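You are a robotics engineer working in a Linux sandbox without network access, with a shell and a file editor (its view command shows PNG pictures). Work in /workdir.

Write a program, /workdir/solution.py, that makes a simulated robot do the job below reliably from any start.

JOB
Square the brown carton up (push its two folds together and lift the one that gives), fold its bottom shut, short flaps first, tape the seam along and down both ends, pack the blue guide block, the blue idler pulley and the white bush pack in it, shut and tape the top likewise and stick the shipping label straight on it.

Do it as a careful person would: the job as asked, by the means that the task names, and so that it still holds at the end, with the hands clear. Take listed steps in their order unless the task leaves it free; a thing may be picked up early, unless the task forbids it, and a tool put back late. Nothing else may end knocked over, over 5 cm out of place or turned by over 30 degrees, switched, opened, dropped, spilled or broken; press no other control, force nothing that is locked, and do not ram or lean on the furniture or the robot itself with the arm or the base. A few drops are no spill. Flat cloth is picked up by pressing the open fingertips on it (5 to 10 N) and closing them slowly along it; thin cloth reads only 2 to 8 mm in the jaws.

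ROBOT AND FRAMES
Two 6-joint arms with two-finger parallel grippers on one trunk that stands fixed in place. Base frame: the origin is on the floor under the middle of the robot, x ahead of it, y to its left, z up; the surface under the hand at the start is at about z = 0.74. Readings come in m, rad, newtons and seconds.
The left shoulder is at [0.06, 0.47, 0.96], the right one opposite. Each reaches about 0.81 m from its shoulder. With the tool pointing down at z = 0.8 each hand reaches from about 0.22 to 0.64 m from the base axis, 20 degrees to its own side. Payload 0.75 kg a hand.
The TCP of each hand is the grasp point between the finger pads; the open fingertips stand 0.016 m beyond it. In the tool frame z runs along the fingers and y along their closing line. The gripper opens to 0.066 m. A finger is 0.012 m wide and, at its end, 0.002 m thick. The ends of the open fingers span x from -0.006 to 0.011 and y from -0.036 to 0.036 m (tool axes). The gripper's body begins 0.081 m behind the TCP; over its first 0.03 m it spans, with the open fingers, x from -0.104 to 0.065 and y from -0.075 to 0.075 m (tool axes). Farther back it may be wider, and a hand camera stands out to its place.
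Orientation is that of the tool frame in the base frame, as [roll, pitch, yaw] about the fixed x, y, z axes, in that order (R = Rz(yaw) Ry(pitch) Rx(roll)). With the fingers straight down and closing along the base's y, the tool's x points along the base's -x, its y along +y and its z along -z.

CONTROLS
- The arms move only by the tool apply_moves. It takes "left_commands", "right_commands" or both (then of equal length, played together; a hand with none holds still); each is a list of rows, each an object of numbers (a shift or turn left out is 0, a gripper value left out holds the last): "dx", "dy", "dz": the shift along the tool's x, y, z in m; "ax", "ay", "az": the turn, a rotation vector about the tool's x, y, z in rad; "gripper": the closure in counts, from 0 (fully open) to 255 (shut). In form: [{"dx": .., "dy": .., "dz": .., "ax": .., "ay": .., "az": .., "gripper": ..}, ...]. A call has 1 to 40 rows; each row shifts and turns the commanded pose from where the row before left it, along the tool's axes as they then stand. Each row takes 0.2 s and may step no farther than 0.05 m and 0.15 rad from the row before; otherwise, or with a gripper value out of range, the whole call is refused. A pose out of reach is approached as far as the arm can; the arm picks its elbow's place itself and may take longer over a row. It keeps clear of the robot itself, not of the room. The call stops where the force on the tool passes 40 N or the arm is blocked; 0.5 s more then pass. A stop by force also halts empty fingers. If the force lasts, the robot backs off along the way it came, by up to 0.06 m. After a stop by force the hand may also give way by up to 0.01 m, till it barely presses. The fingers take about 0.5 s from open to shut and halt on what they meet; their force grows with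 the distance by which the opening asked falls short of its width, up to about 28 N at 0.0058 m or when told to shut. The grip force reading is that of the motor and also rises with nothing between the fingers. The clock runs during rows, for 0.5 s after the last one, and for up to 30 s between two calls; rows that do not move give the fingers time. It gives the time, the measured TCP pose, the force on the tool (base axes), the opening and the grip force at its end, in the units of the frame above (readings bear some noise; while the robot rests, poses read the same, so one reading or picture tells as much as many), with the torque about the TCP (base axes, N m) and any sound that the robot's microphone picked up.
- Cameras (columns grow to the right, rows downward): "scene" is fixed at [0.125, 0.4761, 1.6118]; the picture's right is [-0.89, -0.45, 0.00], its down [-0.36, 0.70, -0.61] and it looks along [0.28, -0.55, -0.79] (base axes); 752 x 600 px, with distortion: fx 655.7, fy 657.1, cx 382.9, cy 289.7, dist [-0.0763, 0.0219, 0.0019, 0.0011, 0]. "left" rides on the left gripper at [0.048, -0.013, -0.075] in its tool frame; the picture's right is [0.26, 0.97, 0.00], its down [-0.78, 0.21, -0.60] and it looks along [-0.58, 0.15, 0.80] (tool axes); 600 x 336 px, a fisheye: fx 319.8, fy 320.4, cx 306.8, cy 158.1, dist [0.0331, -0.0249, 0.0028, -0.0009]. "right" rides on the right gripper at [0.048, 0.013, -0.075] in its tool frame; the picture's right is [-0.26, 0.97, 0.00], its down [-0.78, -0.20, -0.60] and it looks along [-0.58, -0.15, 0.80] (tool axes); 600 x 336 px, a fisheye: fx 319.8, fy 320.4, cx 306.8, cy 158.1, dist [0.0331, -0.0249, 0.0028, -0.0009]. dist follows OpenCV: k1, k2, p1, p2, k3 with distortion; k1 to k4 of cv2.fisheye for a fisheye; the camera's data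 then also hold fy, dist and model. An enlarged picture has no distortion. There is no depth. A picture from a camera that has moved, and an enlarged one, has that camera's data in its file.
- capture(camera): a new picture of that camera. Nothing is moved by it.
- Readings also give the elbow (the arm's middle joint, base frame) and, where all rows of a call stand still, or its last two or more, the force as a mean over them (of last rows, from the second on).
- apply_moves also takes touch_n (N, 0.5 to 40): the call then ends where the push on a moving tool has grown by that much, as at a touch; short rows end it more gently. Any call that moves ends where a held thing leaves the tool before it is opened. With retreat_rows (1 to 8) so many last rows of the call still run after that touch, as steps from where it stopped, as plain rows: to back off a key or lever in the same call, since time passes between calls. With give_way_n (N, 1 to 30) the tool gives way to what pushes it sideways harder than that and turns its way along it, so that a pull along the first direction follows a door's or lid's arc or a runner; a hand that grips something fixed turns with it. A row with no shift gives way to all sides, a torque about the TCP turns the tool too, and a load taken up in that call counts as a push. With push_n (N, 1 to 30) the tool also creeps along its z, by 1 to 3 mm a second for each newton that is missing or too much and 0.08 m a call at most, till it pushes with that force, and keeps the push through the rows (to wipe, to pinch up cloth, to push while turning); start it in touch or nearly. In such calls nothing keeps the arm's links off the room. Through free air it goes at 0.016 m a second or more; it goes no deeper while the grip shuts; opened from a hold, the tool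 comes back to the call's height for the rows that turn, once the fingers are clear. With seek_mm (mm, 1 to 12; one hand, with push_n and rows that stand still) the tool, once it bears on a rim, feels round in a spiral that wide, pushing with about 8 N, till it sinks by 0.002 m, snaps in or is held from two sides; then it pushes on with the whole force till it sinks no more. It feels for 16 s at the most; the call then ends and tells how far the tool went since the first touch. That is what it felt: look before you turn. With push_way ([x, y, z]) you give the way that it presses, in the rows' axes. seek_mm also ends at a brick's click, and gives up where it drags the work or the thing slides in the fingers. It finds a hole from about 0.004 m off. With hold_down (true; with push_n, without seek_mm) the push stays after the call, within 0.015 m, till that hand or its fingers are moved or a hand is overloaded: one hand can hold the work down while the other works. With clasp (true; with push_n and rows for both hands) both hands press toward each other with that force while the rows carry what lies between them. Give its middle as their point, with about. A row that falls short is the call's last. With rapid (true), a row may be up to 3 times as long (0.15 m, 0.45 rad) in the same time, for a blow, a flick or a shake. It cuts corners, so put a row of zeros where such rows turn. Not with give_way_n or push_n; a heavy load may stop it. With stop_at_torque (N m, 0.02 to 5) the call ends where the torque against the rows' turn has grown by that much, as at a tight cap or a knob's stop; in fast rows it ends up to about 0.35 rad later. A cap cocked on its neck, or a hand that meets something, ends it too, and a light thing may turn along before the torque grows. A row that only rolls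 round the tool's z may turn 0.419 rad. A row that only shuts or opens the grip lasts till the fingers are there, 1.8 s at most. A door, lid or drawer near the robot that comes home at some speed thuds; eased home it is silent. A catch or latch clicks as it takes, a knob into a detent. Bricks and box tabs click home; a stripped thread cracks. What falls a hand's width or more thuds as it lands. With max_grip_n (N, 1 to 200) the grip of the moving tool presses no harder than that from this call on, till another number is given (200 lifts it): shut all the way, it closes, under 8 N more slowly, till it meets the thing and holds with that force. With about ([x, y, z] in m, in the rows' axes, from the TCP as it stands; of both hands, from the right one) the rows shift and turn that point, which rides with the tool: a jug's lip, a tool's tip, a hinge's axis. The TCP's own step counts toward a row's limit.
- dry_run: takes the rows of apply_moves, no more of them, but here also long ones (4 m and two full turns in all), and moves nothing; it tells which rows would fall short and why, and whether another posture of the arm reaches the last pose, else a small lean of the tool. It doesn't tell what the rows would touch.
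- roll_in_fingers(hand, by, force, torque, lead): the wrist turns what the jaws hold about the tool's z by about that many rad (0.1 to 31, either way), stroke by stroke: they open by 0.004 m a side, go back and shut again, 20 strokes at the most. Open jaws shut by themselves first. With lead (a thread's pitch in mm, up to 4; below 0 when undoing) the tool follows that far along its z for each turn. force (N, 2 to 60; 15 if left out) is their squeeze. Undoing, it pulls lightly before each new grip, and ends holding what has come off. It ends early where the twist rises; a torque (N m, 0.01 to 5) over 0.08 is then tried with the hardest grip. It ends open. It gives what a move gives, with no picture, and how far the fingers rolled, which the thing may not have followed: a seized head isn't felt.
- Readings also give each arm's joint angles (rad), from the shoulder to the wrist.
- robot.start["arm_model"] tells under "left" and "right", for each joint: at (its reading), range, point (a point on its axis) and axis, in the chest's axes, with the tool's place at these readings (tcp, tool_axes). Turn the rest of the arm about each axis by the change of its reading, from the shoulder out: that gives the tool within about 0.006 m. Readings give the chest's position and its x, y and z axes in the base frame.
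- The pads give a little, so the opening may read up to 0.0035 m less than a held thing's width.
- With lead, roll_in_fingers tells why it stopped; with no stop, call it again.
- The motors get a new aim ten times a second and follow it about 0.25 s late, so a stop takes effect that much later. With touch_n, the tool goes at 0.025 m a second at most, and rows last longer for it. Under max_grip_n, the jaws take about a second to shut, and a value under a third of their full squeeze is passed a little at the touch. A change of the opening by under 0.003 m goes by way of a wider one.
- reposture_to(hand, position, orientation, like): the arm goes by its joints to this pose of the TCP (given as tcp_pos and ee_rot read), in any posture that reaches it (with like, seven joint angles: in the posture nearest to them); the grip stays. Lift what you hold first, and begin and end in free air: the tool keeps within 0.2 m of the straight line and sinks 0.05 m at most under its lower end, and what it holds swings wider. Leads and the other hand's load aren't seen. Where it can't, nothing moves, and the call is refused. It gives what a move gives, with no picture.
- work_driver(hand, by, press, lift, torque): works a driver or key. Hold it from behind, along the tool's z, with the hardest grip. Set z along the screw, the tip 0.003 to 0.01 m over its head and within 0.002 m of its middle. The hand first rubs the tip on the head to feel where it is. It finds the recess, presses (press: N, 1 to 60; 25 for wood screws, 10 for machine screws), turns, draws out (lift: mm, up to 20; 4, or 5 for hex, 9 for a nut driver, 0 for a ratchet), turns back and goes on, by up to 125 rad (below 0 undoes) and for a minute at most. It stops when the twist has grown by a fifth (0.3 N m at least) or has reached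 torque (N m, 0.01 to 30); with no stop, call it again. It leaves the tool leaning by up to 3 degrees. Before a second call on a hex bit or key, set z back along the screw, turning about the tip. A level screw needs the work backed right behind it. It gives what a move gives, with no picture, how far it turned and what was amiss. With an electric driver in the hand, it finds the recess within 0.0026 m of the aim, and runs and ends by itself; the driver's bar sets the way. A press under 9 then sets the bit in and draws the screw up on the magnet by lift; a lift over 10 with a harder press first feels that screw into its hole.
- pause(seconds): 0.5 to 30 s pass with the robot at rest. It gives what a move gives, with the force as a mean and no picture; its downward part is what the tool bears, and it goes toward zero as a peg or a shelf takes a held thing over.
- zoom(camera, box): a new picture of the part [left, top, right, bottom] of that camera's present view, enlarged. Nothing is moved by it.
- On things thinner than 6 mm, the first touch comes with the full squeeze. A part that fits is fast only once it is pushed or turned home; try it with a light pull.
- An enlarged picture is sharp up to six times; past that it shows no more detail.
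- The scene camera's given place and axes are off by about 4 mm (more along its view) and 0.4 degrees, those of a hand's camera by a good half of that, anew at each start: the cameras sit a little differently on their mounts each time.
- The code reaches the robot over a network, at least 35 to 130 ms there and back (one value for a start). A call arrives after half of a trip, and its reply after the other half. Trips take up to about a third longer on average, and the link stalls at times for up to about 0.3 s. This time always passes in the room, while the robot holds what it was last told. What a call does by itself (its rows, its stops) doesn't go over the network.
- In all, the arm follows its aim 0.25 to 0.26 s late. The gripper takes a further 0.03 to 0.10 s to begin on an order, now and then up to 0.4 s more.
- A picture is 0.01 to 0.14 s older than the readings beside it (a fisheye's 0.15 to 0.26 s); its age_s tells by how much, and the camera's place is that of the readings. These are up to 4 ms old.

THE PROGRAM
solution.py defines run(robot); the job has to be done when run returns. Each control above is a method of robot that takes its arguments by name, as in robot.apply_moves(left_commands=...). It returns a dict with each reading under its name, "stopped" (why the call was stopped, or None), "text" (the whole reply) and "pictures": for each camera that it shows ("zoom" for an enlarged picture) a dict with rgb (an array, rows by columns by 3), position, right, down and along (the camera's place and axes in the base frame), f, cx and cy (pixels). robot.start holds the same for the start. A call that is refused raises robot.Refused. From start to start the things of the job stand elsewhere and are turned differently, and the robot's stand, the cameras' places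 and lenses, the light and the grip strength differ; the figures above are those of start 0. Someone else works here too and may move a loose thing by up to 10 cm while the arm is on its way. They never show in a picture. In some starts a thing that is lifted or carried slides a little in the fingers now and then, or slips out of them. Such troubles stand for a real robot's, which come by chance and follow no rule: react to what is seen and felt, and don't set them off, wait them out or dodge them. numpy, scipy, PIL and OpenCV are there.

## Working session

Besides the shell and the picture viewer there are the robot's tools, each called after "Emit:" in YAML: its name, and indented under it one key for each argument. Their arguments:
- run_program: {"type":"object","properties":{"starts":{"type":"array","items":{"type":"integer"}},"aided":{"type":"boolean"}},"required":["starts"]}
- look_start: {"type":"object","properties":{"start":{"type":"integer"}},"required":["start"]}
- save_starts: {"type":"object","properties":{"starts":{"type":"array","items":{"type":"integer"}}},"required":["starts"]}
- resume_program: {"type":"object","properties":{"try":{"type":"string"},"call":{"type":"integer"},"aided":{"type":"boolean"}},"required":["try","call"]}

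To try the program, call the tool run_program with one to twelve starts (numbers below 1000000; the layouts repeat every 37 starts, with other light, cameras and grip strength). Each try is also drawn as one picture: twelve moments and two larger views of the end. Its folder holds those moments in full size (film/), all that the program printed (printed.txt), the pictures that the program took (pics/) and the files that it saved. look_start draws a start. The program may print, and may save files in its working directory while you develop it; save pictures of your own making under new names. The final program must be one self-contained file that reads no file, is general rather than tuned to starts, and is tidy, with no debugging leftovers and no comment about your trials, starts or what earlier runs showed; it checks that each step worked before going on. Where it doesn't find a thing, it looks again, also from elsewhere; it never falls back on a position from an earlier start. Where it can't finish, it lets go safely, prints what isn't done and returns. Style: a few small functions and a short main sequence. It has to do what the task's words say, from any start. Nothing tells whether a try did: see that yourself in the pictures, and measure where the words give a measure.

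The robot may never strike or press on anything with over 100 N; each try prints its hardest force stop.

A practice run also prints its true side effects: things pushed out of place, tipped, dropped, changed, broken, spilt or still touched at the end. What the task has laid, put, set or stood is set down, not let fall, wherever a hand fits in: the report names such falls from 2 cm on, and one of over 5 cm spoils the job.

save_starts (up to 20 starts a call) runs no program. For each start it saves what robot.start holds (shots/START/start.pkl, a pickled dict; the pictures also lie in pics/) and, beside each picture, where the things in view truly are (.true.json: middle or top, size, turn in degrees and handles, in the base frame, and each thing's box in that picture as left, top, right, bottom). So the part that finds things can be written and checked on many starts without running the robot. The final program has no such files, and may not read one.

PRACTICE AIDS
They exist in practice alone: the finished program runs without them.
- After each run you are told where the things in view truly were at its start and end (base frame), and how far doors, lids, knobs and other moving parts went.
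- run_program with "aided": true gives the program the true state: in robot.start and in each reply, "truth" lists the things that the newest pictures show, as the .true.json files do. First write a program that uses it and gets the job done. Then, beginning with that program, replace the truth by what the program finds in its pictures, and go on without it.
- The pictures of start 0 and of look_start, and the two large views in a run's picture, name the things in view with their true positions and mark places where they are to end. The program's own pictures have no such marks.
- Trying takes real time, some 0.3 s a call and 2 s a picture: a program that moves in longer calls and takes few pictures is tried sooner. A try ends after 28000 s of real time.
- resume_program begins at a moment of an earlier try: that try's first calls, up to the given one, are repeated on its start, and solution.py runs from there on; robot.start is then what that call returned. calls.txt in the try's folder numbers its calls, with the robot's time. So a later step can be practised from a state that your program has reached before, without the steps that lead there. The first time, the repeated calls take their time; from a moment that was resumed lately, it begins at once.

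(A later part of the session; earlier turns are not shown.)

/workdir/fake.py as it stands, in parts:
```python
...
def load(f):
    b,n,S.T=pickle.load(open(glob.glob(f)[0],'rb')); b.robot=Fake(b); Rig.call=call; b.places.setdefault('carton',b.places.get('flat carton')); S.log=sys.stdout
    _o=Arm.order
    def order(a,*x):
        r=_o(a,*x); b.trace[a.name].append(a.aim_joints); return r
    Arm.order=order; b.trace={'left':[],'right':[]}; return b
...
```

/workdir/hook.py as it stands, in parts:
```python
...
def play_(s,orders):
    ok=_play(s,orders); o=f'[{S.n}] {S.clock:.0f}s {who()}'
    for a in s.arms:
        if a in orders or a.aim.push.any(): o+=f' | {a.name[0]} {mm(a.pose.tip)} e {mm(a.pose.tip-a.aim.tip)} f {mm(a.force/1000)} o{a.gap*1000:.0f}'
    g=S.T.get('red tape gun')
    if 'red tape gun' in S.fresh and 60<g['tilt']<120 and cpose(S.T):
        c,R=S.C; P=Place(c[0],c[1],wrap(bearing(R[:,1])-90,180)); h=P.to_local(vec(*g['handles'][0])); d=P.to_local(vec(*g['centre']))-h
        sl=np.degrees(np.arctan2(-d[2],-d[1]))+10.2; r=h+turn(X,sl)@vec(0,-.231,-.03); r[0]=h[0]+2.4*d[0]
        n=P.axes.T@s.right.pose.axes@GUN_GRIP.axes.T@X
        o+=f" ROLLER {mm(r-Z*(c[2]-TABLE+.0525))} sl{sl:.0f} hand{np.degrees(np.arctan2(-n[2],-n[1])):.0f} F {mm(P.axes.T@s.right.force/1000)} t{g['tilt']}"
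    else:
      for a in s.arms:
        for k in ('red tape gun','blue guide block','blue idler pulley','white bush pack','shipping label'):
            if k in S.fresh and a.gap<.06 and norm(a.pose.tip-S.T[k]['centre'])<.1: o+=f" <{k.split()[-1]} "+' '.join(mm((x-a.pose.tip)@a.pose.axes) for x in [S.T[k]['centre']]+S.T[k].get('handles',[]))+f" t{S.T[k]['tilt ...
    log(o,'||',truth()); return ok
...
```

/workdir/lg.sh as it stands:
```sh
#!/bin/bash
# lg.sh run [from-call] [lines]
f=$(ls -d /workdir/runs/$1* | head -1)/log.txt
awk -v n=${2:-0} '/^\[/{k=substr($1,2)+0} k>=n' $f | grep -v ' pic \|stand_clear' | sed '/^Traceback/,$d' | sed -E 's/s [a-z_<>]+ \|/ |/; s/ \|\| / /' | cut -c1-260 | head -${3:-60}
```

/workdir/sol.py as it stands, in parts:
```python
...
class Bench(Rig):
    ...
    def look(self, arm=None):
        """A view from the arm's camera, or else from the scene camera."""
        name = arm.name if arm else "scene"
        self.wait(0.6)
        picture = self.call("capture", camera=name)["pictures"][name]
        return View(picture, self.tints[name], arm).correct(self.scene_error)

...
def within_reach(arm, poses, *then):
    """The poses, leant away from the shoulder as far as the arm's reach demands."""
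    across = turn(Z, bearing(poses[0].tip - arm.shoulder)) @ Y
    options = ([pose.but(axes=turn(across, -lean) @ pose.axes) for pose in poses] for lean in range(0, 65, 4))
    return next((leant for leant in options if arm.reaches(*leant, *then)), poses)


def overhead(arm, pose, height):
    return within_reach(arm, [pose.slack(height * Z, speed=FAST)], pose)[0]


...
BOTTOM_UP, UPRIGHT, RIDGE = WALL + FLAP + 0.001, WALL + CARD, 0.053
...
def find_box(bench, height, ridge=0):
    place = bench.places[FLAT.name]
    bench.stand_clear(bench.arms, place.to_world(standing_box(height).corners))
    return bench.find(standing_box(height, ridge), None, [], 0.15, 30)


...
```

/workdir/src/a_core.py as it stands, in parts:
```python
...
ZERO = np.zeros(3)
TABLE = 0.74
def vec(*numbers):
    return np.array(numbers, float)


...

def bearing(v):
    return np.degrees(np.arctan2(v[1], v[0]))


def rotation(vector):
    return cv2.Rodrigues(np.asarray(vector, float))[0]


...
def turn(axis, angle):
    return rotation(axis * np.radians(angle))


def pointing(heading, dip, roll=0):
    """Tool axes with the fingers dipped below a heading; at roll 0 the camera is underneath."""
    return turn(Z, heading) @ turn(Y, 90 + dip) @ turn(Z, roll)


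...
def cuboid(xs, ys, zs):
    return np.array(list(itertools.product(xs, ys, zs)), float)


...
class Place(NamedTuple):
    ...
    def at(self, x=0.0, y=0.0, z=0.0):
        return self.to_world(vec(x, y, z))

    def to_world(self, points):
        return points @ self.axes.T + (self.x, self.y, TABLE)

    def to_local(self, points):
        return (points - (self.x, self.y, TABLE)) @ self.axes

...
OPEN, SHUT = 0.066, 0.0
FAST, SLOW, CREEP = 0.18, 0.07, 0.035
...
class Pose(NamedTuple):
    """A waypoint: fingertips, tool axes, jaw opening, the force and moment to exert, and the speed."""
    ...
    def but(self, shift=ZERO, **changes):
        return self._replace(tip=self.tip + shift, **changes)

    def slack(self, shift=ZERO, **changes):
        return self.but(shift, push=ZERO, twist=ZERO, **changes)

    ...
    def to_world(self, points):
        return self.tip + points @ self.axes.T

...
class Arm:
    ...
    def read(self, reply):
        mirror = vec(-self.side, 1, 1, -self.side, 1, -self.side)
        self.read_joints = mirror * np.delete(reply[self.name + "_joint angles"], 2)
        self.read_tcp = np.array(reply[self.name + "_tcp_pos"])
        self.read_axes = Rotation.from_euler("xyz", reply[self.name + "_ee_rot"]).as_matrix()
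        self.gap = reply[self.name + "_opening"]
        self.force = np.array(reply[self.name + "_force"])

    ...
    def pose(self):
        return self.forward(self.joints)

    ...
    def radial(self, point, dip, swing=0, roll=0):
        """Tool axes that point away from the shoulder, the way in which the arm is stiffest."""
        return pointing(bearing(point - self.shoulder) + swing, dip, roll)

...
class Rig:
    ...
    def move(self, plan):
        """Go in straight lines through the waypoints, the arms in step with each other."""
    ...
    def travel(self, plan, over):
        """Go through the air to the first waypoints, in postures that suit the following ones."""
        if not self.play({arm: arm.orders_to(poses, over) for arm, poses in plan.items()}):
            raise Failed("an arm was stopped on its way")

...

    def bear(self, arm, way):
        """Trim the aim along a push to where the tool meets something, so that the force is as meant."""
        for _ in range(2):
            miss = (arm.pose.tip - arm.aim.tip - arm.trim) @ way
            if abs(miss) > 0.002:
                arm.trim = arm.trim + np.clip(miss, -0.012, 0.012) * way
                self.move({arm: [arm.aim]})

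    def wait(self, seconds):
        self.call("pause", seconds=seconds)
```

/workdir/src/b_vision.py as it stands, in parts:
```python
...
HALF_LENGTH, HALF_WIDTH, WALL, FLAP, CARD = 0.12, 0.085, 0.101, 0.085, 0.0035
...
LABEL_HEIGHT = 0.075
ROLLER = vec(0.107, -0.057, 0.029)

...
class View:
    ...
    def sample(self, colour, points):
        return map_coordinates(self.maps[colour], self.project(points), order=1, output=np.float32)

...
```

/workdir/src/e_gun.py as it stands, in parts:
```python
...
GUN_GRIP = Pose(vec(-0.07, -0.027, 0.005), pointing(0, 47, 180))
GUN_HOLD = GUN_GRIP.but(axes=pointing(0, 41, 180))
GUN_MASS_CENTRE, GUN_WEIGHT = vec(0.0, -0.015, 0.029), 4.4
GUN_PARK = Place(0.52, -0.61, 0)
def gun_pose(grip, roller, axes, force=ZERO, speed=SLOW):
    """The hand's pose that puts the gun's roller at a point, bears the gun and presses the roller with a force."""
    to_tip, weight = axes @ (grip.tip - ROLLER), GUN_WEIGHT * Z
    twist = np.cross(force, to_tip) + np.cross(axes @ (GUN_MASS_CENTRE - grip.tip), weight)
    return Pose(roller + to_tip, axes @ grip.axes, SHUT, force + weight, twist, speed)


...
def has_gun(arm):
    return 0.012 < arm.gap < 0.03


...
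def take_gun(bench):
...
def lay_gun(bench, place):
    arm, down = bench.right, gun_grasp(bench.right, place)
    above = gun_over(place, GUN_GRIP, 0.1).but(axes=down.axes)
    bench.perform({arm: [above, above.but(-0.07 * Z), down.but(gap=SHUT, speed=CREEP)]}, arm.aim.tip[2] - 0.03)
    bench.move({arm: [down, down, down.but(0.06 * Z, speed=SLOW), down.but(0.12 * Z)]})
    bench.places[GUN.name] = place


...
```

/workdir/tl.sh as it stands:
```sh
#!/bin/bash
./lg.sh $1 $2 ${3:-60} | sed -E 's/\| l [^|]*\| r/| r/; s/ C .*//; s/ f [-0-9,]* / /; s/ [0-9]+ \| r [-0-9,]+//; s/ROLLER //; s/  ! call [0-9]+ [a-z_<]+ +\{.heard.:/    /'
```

View /workdir/tmp/a.png

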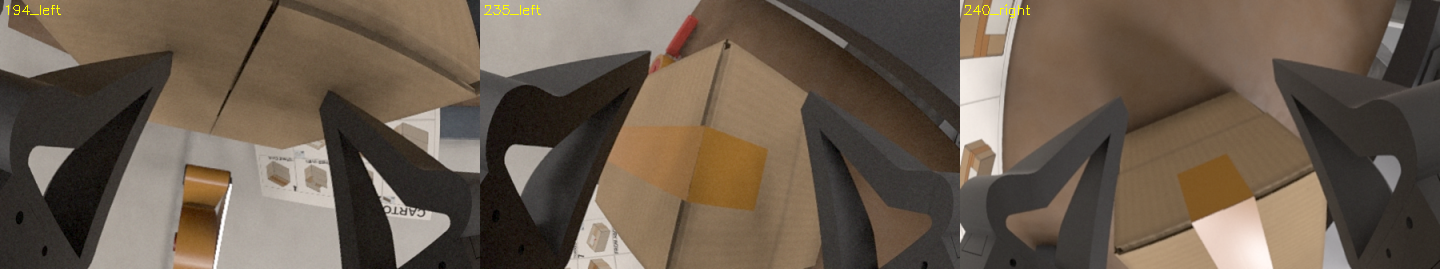

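```bash
cd /workdir
for r in 071 072; do ./lg.sh $r 174 9 | sed -E 's/\| l [^|]*\| r/| r/; s/ C.*//'; done;  ./lg.sh 072 225 6| sed -E 's/ C.*//'; grep -c "left the tool\|thud" runs/05*/log.txt runs/06*/log.txt | grep -v ':0'
```

```text
[174] 411 | r 454,-635,867 e 4,-1,2 f 1,-2,1 o50
[175] 413 | r 456,-635,746 e 5,-1,1 f -2,1,1 o50 <gun 36,-19,3 -32,-2,-62 t0>
  ! call 176 take_gun<tape_seam stopped in row 13 (right hand): the held thing left the tool; the commanded pose is now the measured one {}
[176] 417 | r 457,-636,834 e 0,0,0 f 0,-0,1 o0 <gun -31,-25,61 -97,-9,-4 t0>
[177] 418 | r 451,-635,864 e 1,-1,-1 f 0,-0,-2 o50
[178] 423 | r 432,-562,939 e 0,-0,-2 f -2,1,-0 o66
    see tape gun53 514,-601 y0.0 m0.72 ERR 5,1 y1.0
[181] 430 | r 444,-627,862 e -1,0,-3 f -0,1,0 o50
[182] 432 | r 445,-629,745 e 1,-1,0 f -4,1,6 o50 <gun 41,-19,6 -28,-1,-59 t0>
[174] 411 | r 451,-636,865 e 3,-1,-0 f -0,1,0 o50
[175] 413 | r 453,-636,746 e 5,-0,1 f -2,1,2 o50 <gun 37,-20,4 -30,-2,-60 t0>
  ! call 176 take_gun<tape_seam stopped in row 13 (right hand): the held thing left the tool; the commanded pose is now the measured one {}
[176] 417 | r 457,-637,847 e 0,0,0 f 1,0,1 o0 <gun -41,-15,69 -108,5,3 t0>
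[177] 418 | r 447,-636,863 e -1,-0,-2 f 1,-1,-2 o50
[178] 424 | r 430,-562,940 e -0,1,-1 f -2,2,-0 o66
    see tape gun53 513,-610 y1.5 m0.72 ERR 6,1 y0.5
[181] 430 | r 442,-639,864 e -2,-1,-1 f 0,-1,1 o50
[182] 432 | r 442,-639,745 e -2,-1,-0 f -2,0,2 o50 <gun 43,-18,6 -27,-1,-57 t0>
[226] 516 | r 446,-638,839 e -4,-1,-6 f -3,1,0 o22 <gun 3,-20,51 -58,-3,-20 t7>
  ! call 227 lay_gun<tape_seam stopped in row 3 (right hand): the held thing left the tool; the commanded pose is now the measured one {}
[227] 517 | r 447,-637,823 e 0,0,0 f 1,-2,-2 o0 <gun -18,12,56 -83,47,-3 t0>
[228] 521 | r 450,-638,872 e 0,-1,7 f 0,0,-2 o50
    see carton187 397,-153 y42.5 m0.84 ERR 0,1 y0.5
eye 0.14 0.12 0 -90
runs/054_start6/log.txt:1
runs/068_start13/log.txt:2
```

```bash
cd /workdir && sed -i 's/ROLLER = vec(0.107, -0.057, 0.029)/ROLLER = vec(0.11, -0.061, 0.029)/' src/b_vision.py && sed -i 's/vec(0,-.231,-.03)/vec(0,-.234,-.034)/' hook.py && python3 - <<'E'
s=open('src/a_core.py').read()
a=s.index('    def bear'); d=s.index('    def wait')
s=s[:a]+'''    def bear(self, arm, way):
        """Trim the aim along a push to where the tool meets something, so that the force is as meant."""
        arm.trim = np.clip((arm.pose.tip - arm.aim.tip) @ way, -0.014, 0.014) * way
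        self.move({arm: [arm.aim]})

'''+s[d:]
open('src/a_core.py','w').write(s)
s=open('src/e_gun.py').read()
s=s.replace("GUN_HOLD = GUN_GRIP.but(axes=pointing(0, 41, 180))","GUN_HOLD = Pose(vec(-0.063, -0.027, 0.007), pointing(0, 42, 180))")
open('src/e_gun.py','w').write(s)
E
cat > src/h_tape.py <<'E'
# ------------------------------------------------------------------ taping

ROLLER_RADIUS, HANDLE_END = 0.013, vec(-0.18, -0.027, 0.029)
SHOWN = -0.135, 0.045, 95


def rolling(hold, place, top, along, up, slant, forwards=0, down=0):
    """The gun with its roller by the seam, slanted up from the seam's direction and pressed on."""
    axes = place.axes @ turn(X, slant) @ np.column_stack([-Y, Z, -X])
    return gun_pose(hold, place.at(0, along, top + up), axes, place.axes @ (0, forwards, -down))


def tape_ways(hold, place, top):
    """For the right end, the top and the left end: the gun's way there, its way along, and which way it presses."""
    edge, lift = HALF_LENGTH + CARD, ROLLER_RADIUS
    end = edge + lift
    faces = (([(-end - 0.03, 0.02, 148), (-end - 0.02, -0.042, 148), (-end, -0.042, 148, 8)],
              [(-end, 0.008, 150, 8), (-end, 0.03, 145, 4)], Y),
             ([(-0.1, 0.03, 115), (-0.1, lift, 98, 0, 11)], [(-0.04, lift, 88, 0, 11)], -Z),
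             ([], [(edge, lift, 80, 0, 11)], -Z),
             ([(end + 0.004, lift, 60), (end + 0.002, -0.01, 38), (end - 0.006, -0.014, 33, -8)],
              [(end - 0.006, -0.055, 33, -8), (end + 0.02, -0.055, 35), (end + 0.07, -0.05, 60), (end + 0.1, 0, 80)], -Y))
    return [([rolling(hold, place, top, *stage) for stage in there], [rolling(hold, place, top, *stage) for stage in along],
             place.axes @ way) for there, along, way in faces]


def pressing_top(arm, place, top, x, y, swing, gap, force):
    """Waypoints that bring the fingertips down on the shut carton."""
    down = Pose(place.at(x, y, top + 0.006), arm.radial(place.at(), 48 + min(swing, 0) / 3, swing), gap, -force * Z, speed=SLOW)
    return within_reach(arm, [down.slack(0.09 * Z), down.slack(0.05 * Z), down.but(0.02 * Z), down])


def seen_hold(bench, place, top):
    """How the gun lies in the right hand, from where the left camera sees its roller over the seam; or None."""
    def mean(colour, shifts, *ranges):
        return view.sample(colour, place.to_world(shifts[:, None] + cuboid(*ranges))).mean(axis=1)

    def taped(across, low, high):
        return mean("tape", shifts, across, [SHOWN[0]], top + SHOWN[1] + np.arange(low, high, 0.002))

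    view = bench.look(bench.left)
    shifts = cuboid(np.arange(-0.05, 0.05, 0.001), [0], np.arange(-0.03, 0.03, 0.002))
    band, flank, level = np.arange(-0.022, 0.023, 0.002), np.arange(0.025, 0.032, 0.002), shifts[::30] * (0.4, 0, 0)
    merit = taped(band, -0.01, 0.02) - taped([*flank, *-flank], -0.01, 0.02) - taped(band, -0.022, -0.013)
    if merit.max() < 0.4:
        return None
    seam = level[mean("light", level, [0], np.arange(-0.115, -0.07, 0.003), [top]).argmin()]
    across, _, up = shifts[merit.argmax()] - seam - (bench.right.pose.tip - bench.right.aim.tip) @ place.axes
    print(across, up)
    droop = rotation(-Y * across / (ROLLER - HANDLE_END)[0])
    return Pose(HANDLE_END + droop @ (GUN_HOLD.tip - HANDLE_END) + up * X, droop @ GUN_HOLD.axes)


def roll_tape(bench, faces, aside):
    """Roll the gun over the faces unless it snags or is lost; the left hand steps aside for it half way."""
    left, right = bench.arms

    def follows(way):
        return bench.move({right: way}) and has_gun(right) and (right.aim.tip - right.pose.tip) @ faces[0][2] < 0.03

    for there, along, push in faces:
        if there:
            right.trim = ZERO
            if not follows(there):
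                return
        else:
            bench.move({left: aside})
        bench.bear(right, push)
        if not follows(along):
            return


def run_tape(bench, place, top):
    left, right = bench.arms
    shown = rolling(GUN_HOLD, place, top, *SHOWN)
    astride = pressing_top(left, place, top, 0, 0.07, 15, OPEN, 16)
    aside = pressing_top(left, place, top, 0.065, 0.02, -25, SHUT, 16)
    bench.travel({left: astride + aside}, TABLE + top + 0.11)
    bench.move({left: astride})
    take_gun(bench)
    bench.travel({right: sum((there + along for there, along, _ in tape_ways(GUN_HOLD, place, top)), [shown])}, shown.tip[2])
    hold = seen_hold(bench, place, top)
    if hold:
        roll_tape(bench, tape_ways(hold, place, top), [astride[1], astride[1].but(gap=SHUT), *aside[1:]])
    bench.move({right: [rolling(GUN_HOLD, place, top, np.clip(place.to_local(right.aim.tip)[1], -0.18, 0.18), 0.07, 90)]})
    bench.move({left: [overhead(left, left.aim, 0.09)]})


def tape_seam(bench, top):
    place = find_box(bench, top, RIDGE)
    run_tape(bench, place, top)
    lay_gun(bench, GUN_PARK)
    find_box(bench, top)
E
python3 - <<'E'
import pickle,glob,sys
sys.path.insert(0,'/workdir')
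from hook import *
b,n,T=pickle.load(open(glob.glob('/workdir/runs/066_start13/state/7@*')[0],'rb'))
for k in ('blue guide block','blue idler pulley','white bush pack','shipping label','label feeder','inside'): print(T.get(k))
E
ls tmp/*.py | tr '\n' ' '
```

```text
{'name': 'blue guide block', 'centre': [0.424, 0.439, 0.754], 'size': [0.052, 0.104, 0.028], 'yaw': 90.0, 'tilt': 0, 'foot_top_z': [0.74, 0.768]}
{'name': 'blue idler pulley', 'centre': [0.42, 0.301, 0.753], 'size': [0.054, 0.054, 0.026], 'yaw': 165.0, 'tilt': 0, 'foot_top_z': [0.74, 0.766]}
{'name': 'white bush pack', 'centre': [0.306, 0.437, 0.755], 'size': [0.07, 0.045, 0.03], 'yaw': 180.0, 'tilt': 0, 'foot_top_z': [0.74, 0.77]}
{'name': 'shipping label', 'centre': [0.546, 0.1, 0.815], 'size': [0.076, 0.114, 0.0], 'yaw': -70.0, 'tilt': 0, 'foot_top_z': [0.814, 0.816]}
{'name': 'label feeder', 'centre': [0.571, 0.109, 0.777], 'size': [0.12, 0.118, 0.075], 'yaw': -70.0, 'tilt': 0, 'foot_top_z': [0.74, 0.815]}
{'name': 'brown carton inside', 'top': [0.397, -0.152, 0.921], 'size': [0.228, 0.158], 'yaw': -48.0}
tmp/cast.py tmp/col.py tmp/feas.py tmp/g.py tmp/g2.py tmp/herr.py tmp/herr2.py tmp/k.py tmp/k2.py tmp/lay.py tmp/ov.py tmp/plan.py tmp/rect.py tmp/s036.py tmp/s037.py tmp/sag.py tmp/sw.py tmp/t1.py tmp/tc.py tmp/tc2.py tmp/tc3.py tmp/turn.py tmp/tv.py 
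```

```bash
cd /workdir && ls && wc -l src/*.py
```

```text
__pycache__
build.py
dev.py
extra.py
fake.py
hook.py
kin.py
lg.sh
mock.py
mont.py
pics
q.py
runs
shots
sol.py
solution.py
src
start0
tl.sh
tmp
truth.py
v.sh
  400 src/a_core.py
  164 src/b_vision.py
  178 src/c_bench.py
  150 src/d_goods.py
   59 src/e_gun.py
  122 src/f_erect.py
   54 src/g_flaps.py
   93 src/h_tape.py
    3 src/z_main.py
 1223 total
```

```bash
cd /workdir && cat src/a_core.py
```

```text
"""Erect, tape, pack, close and label a carton with two soft arms.

Lengths are in metres, forces in newtons, joint angles in radians and all other
angles in degrees. The arms are springs, so a force is exerted by aiming beyond
the point of contact by as much as the joints give under that force.
"""
import itertools
from typing import NamedTuple

import cv2
import numpy as np
from scipy.ndimage import map_coordinates
from scipy.optimize import least_squares
from scipy.spatial import ConvexHull
from scipy.spatial.transform import Rotation


class Failed(Exception):
    """A step cannot be finished."""


# ------------------------------------------------------------------ geometry

X, Y, Z = np.eye(3)
ZERO = np.zeros(3)
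TABLE = 0.74


def vec(*numbers):
    return np.array(numbers, float)


def norm(v):
    return np.linalg.norm(v, axis=-1)


def unit(v):
    return v / norm(v)[..., None]


def sin(angle):
    return np.sin(np.radians(angle))


def cos(angle):
    return np.cos(np.radians(angle))


def wrap(angle, period=360):
    return (angle + period / 2) % period - period / 2


def bearing(v):
    return np.degrees(np.arctan2(v[1], v[0]))


def rotation(vector):
    return cv2.Rodrigues(np.asarray(vector, float))[0]


def rotation_vector(matrix):
    return Rotation.from_matrix(matrix).as_rotvec()


def turn(axis, angle):
    return rotation(axis * np.radians(angle))


def pointing(heading, dip, roll=0):
    """Tool axes with the fingers dipped below a heading; at roll 0 the camera is underneath."""
    return turn(Z, heading) @ turn(Y, 90 + dip) @ turn(Z, roll)


def frame(z, towards_x):
    y = unit(np.cross(z, towards_x))
    return np.column_stack([np.cross(y, unit(z)), y, unit(z)])


def cuboid(xs, ys, zs):
    return np.array(list(itertools.product(xs, ys, zs)), float)


def cylinder(x, y, radius, zs):
    return np.array([(x + radius * cos(a), y + radius * sin(a), z) for a in range(0, 360, 18) for z in zs])


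def clearance(points, solids):
    """The least distance of the points from any of the convex solids."""
    return min(((points @ faces[:, :3].T + faces[:, 3]).max(axis=1).min()
                for faces in (ConvexHull(solid).equations for solid in solids)), default=1.0)


class Place(NamedTuple):
    """A frame that stands on the table."""
    x: float
    y: float
    yaw: float

    @property
    def axes(self):
        return turn(Z, self.yaw)

    def at(self, x=0.0, y=0.0, z=0.0):
        return self.to_world(vec(x, y, z))

    def to_world(self, points):
        return points @ self.axes.T + (self.x, self.y, TABLE)

    def to_local(self, points):
        return (points - (self.x, self.y, TABLE)) @ self.axes

    def towards(self, other, share):
        return Place(*(self + share * vec(other.x - self.x, other.y - self.y, wrap(other.yaw - self.yaw))))


# ------------------------------------------------------------------ the arms

UPPER_ARM, ELBOW_CRANK, FOREARM, HAND = np.hypot(0.3, 0.06), np.arctan2(0.06, 0.3), 0.3, 0.2158
TIP_BEYOND_TCP = 0.016
JOINT_LOW = vec(-3.054, -1.815, 0.46, -3.054, -1.832, -3.054)
JOINT_HIGH = vec(3.054, 1.221, 3.106, 3.054, 2.199, 3.054)
STIFFNESS = vec(78, 265, 200, 100, 250, 10.4)
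FRICTION = vec(0.002, 0.011, 0.007, 0.003, 0.003, 0.003)
SAG = vec(0, 0.007, 0.005, 0, 0, 0)
HAND_CORNERS = np.vstack([cuboid((-0.02, 0.02), (-0.075, 0.075), (-0.094, -0.119)),
                          cuboid([-0.104], (-0.022, 0.022), (-0.121, -0.156)), cuboid([0.065], (-0.03, 0.03), [-0.085])])
STAND_FRONT, STAND_TOP = 0.19, 0.86
OPEN, SHUT = 0.066, 0.0
FAST, SLOW, CREEP = 0.18, 0.07, 0.035
ROW_TIME, ROW_SHIFT, ROW_TURN, ROWS_PER_CALL = 0.2, 0.048, 0.145, 40


class Pose(NamedTuple):
    """A waypoint: fingertips, tool axes, jaw opening, the force and moment to exert, and the speed."""
    tip: np.ndarray
    axes: np.ndarray
    gap: float = None
    push: np.ndarray = ZERO
    twist: np.ndarray = ZERO
    speed: float = FAST

    def but(self, shift=ZERO, **changes):
        return self._replace(tip=self.tip + shift, **changes)

    def slack(self, shift=ZERO, **changes):
        return self.but(shift, push=ZERO, twist=ZERO, **changes)

    def backed(self, distance, **changes):
        return self.slack(-distance * self.axes[:, 2], **changes)

    def towards(self, goal, share):
        swing = rotation(share * rotation_vector(self.axes.T @ goal.axes))
        return Pose(self.tip + share * (goal.tip - self.tip), self.axes @ swing,
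                    self.gap if goal.gap is None else goal.gap,
                    self.push + share * (goal.push - self.push), self.twist + share * (goal.twist - self.twist))

    def to_world(self, points):
        return self.tip + points @ self.axes.T

    def meets_stand(self):
        return any(x < STAND_FRONT and z < STAND_TOP for x, _, z in self.to_world(HAND_CORNERS))

    def rows_to(self, goal):
        way = max(norm(goal.tip - self.tip), 0.25 * norm(rotation_vector(self.axes.T @ goal.axes)),
                  0.002 * norm(goal.push - self.push))
        return int(way / goal.speed / ROW_TIME) + (1 if goal.gap in (None, self.gap) else 2)


def joint_way(start, goal):
    """Small steps between two postures; while the wrist passes through straight, it alone moves."""
    stops = [start, goal]
    if start[4] * goal[4] < 0:
        middle = (start + goal) / 2
        stops[1:1] = [vec(*middle[:4], np.copysign(0.35, end[4]), middle[5]) for end in (start, goal)]
    legs = [np.linspace(a, b, int(norm(b - a) / 0.14) + 2)[1:] for a, b in zip(stops, stops[1:])]
    return np.vstack([start, *legs])


class Arm:
    """Kinematics of one arm, its latest readings and what it was last told."""

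    def __init__(self, name, side, reply):
        self.name, self.side = name, side
        self.shoulder = vec(0.06, 0.47 * side, 0.96)
        self.joint_error = np.zeros(6)
        self.camera_error = ZERO
        self.sent_gap = OPEN
        self.read(reply)
        self.forget_aim()

    def read(self, reply):
        mirror = vec(-self.side, 1, 1, -self.side, 1, -self.side)
        self.read_joints = mirror * np.delete(reply[self.name + "_joint angles"], 2)
        self.read_tcp = np.array(reply[self.name + "_tcp_pos"])
        self.read_axes = Rotation.from_euler("xyz", reply[self.name + "_ee_rot"]).as_matrix()
        self.gap = reply[self.name + "_opening"]
        self.force = np.array(reply[self.name + "_force"])

    @property
    def joints(self):
        return self.read_joints + self.joint_error

    @property
    def pose(self):
        return self.forward(self.joints)

    def forget_aim(self):
        """After a stop the robot aims at where it stands."""
        self.sent_tcp, self.sent_axes, self.sent_joints = self.read_tcp, self.read_axes, self.read_joints
        self.drag = np.zeros(6)
        self.aim_here()

    def aim_here(self):
        self.aim, self.aim_joints, self.trim = self.pose.but(gap=self.sent_gap), self.joints, ZERO

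    def skeleton(self, joints):
        """Shoulder, elbow, wrist and fingertips, and the tool axes."""
        upper = rotation(Z * joints[0]) @ rotation(Y * joints[1])
        fore = upper @ rotation(Y * joints[2])
        axes = fore @ rotation(Z * joints[3]) @ rotation(Y * joints[4]) @ rotation(Z * joints[5])
        links = [self.shoulder, upper @ (0.06, 0, 0.3), FOREARM * fore[:, 2], HAND * axes[:, 2]]
        return np.cumsum(links, axis=0), axes

    def forward(self, joints):
        points, axes = self.skeleton(joints)
        return Pose(points[3], axes)

    def postures(self, pose):
        """Joint angles for the pose with the wrist either way round; none where it is too far."""
        wrist = pose.tip - HAND * pose.axes[:, 2] - self.shoulder
        span = norm(wrist)
        if span > UPPER_ARM + FOREARM - 0.002:
            return []
        waist = np.arctan2(wrist[1], wrist[0])
        lean = (np.arctan2(norm(wrist[:2]), wrist[2]) - ELBOW_CRANK
                - np.arccos((UPPER_ARM ** 2 + span ** 2 - FOREARM ** 2) / (2 * UPPER_ARM * span)))
        elbow = np.pi + ELBOW_CRANK - np.arccos((UPPER_ARM ** 2 + FOREARM ** 2 - span ** 2) / (2 * UPPER_ARM * FOREARM))
        rest = (rotation(Z * waist) @ rotation(Y * (lean + elbow))).T @ pose.axes
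        twist, spin = np.arctan2(rest[1, 2], rest[0, 2]), np.arctan2(rest[2, 1], -rest[2, 0])
        bend = np.arccos(np.clip(rest[2, 2], -1, 1))
        return [vec(waist, lean, elbow, twist, bend, spin),
                vec(waist, lean, elbow, wrap(twist + np.pi, 2 * np.pi), -bend, wrap(spin + np.pi, 2 * np.pi))]

    def inverse(self, pose, near):
        options = [near + wrap(joints - near, 2 * np.pi) for joints in self.postures(pose)]
        return min(options, key=lambda joints: np.abs(joints - near).sum(), default=None)

    def margin(self, joints):
        """How far the joints are from their limits."""
        if joints is None:
            return -1.0
        return min((joints - self.joint_error - JOINT_LOW).min(), (JOINT_HIGH - joints + self.joint_error).min())

    def posture_for(self, poses):
        """The posture at the first pose from which all the others are reached best, or None."""
        way = [a.towards(b, share) for a, b in zip(poses, poses[1:]) for share in (0.25, 0.5, 0.75, 1)]
        if any(pose.meets_stand() for pose in poses):
            return None
        best, best_score = None, -np.inf
        for first in self.postures(poses[0]):
            joints, margin = first, self.margin(first)
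            for pose in way:
                if margin > 0:
                    joints = self.inverse(pose, joints)
                    margin = min(margin, self.margin(joints))
            score = min(margin, 0.3) - 0.01 * np.abs(first - self.aim_joints).sum()
            if margin > 0.03 and score > best_score:
                best, best_score = first, score
        return best

    def reaches(self, *poses):
        return self.posture_for(poses) is not None

    def radial(self, point, dip, swing=0, roll=0):
        """Tool axes that point away from the shoulder, the way in which the arm is stiffest."""
        return pointing(bearing(point - self.shoulder) + swing, dip, roll)

    def give(self, joints, pose):
        """How far the joints give when the tool exerts the pose's force and moment."""
        (shoulder, elbow, wrist, tip), axes = self.skeleton(joints)
        hinge, fore = rotation(Z * joints[0]) @ Y, unit(wrist - elbow)
        spindles = np.array([Z, hinge, hinge, fore, rotation(fore * joints[3]) @ hinge, axes[:, 2]])
        levers = tip - np.array([shoulder, shoulder, elbow, wrist, wrist, wrist])
        return np.sum(spindles * (np.cross(levers, pose.push) + pose.twist), axis=1) / STIFFNESS

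    def order(self, pose, joints=None):
        """Take the pose as the next aim; give the joint readings and the opening to ask for."""
        if joints is None:
            joints = self.inverse(pose.but(self.trim), self.aim_joints)
        if self.margin(joints) < -0.02:
            raise Failed(f"the {self.name} hand cannot reach {pose.tip.round(3)}")
        self.drag = np.clip(self.drag + (joints - self.aim_joints) / 0.004, -1, 1)
        self.aim, self.aim_joints = pose, joints
        asked = joints - self.joint_error - SAG + FRICTION * self.drag + self.give(joints, pose)
        return np.clip(asked, JOINT_LOW + 0.005, JOINT_HIGH - 0.005), pose.gap

    def rows_needed(self, joints):
        pose = self.forward(joints).backed(TIP_BEYOND_TCP)
        swing = norm(rotation_vector(self.sent_axes.T @ pose.axes))
        return int(max(norm(pose.tip - self.sent_tcp) / ROW_SHIFT, swing / ROW_TURN,
                       np.abs(joints - self.sent_joints).max() / 0.25)) + 1

    def row(self, joints, gap):
        """The row of apply_moves that takes the commanded pose on to these joint readings."""
        pose = self.forward(joints).backed(TIP_BEYOND_TCP)
        step = np.r_[self.sent_axes.T @ (pose.tip - self.sent_tcp), rotation_vector(self.sent_axes.T @ pose.axes)]
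        row = dict(zip(("dx", "dy", "dz", "ax", "ay", "az"), step.round(7).tolist()))
        row["gripper"] = float(255 * (1 - gap / OPEN))
        self.sent_tcp, self.sent_axes, self.sent_joints, self.sent_gap = pose.tip, pose.axes, joints, gap
        return row

    def raised(self, joints, height):
        while self.forward(joints).tip[2] < height and joints[1] > -1.5:
            joints = joints - vec(0, 0.01, 0, 0, 0, 0)
        return joints

    def orders_to(self, poses, over):
        """Swing joint by joint to the first pose, with the fingertips above a height on the way."""
        goal = self.posture_for(poses)
        if goal is None:
            raise Failed(f"the {self.name} hand cannot work at {poses[-1].tip.round(3)}")
        way = [self.raised(joints, over) for joints in joint_way(self.aim_joints, goal)] + [goal]
        gap = self.aim.gap if poses[0].gap is None else poses[0].gap
        self.trim = ZERO
        return [self.order(self.forward(joints).but(gap=gap), joints) for joints in way]


class Rig:
    """Both arms, moved together. A plan maps each arm that moves to its waypoints."""

    def __init__(self, robot):
        self.robot = robot
        self.left, self.right = self.arms = Arm("left", 1, robot.start), Arm("right", -1, robot.start)
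        self.heard = ""

    def call(self, control, **arguments):
        reply = getattr(self.robot, control)(**arguments)
        if "left_tcp_pos" in reply:
            for arm in self.arms:
                arm.read(reply)
        self.heard += str(reply.get("heard", ""))
        return reply

    def play(self, orders):
        """Send the arms' orders as rows; say whether they ran to the end."""
        rows = {arm: [] for arm in orders}
        for index in range(max(map(len, orders.values()))):
            now = {arm: (arm.sent_joints, *own[min(index, len(own) - 1)]) for arm, own in orders.items()}
            count = max(arm.rows_needed(joints) for arm, (_, joints, _) in now.items())
            for arm, (start, joints, gap) in now.items():
                rows[arm] += [arm.row(between, gap) for between in np.linspace(start, joints, count + 1)[1:]]
        for first in range(0, max(map(len, rows.values())), ROWS_PER_CALL):
            reply = self.call("apply_moves", **{arm.name + "_commands": own[first:first + ROWS_PER_CALL]
                                                for arm, own in rows.items()})
            if reply["stopped"] or any("out of reach" in key for key in reply):
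                pressing = {arm: [arm.aim] for arm in self.arms if arm not in orders and arm.aim.push.any()}
                for arm in self.arms:
                    arm.forget_aim()
                if pressing:
                    self.move(pressing)
                return False
        for arm in orders:
            arm.aim_joints = arm.inverse(arm.forward(arm.aim_joints), arm.joints)
        return True

    def move(self, plan):
        """Go in straight lines through the waypoints, the arms in step with each other."""
        orders = {arm: [] for arm in plan}
        for index in range(max(map(len, plan.values()))):
            legs = {arm: (arm.aim, poses[min(index, len(poses) - 1)]) for arm, poses in plan.items()}
            count = max(start.rows_to(goal) for start, goal in legs.values())
            for arm, (start, goal) in legs.items():
                orders[arm] += [arm.order(start.towards(goal, (row + 1) / count)) for row in range(count)]
        return self.play(orders)

    def travel(self, plan, over):
        """Go through the air to the first waypoints, in postures that suit the following ones."""
        if not self.play({arm: arm.orders_to(poses, over) for arm, poses in plan.items()}):
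            raise Failed("an arm was stopped on its way")

    def perform(self, plan, over):
        self.travel(plan, over)
        return self.move({arm: poses[1:] for arm, poses in plan.items()})

    def settle(self, arm, tolerance=0.0015):
        """Trim away what the joints' friction leaves between the free tool and its aim."""
        for _ in range(3):
            miss = arm.aim.tip - arm.pose.tip
            if norm(miss) < tolerance:
                break
            arm.trim = arm.trim + 0.8 * np.clip(miss, -0.015, 0.015)
            self.move({arm: [arm.aim]})

    def bear(self, arm, way):
        """Trim the aim along a push to where the tool meets something, so that the force is as meant."""
        arm.trim = np.clip((arm.pose.tip - arm.aim.tip) @ way, -0.014, 0.014) * way
        self.move({arm: [arm.aim]})

    def wait(self, seconds):
        self.call("pause", seconds=seconds)
```

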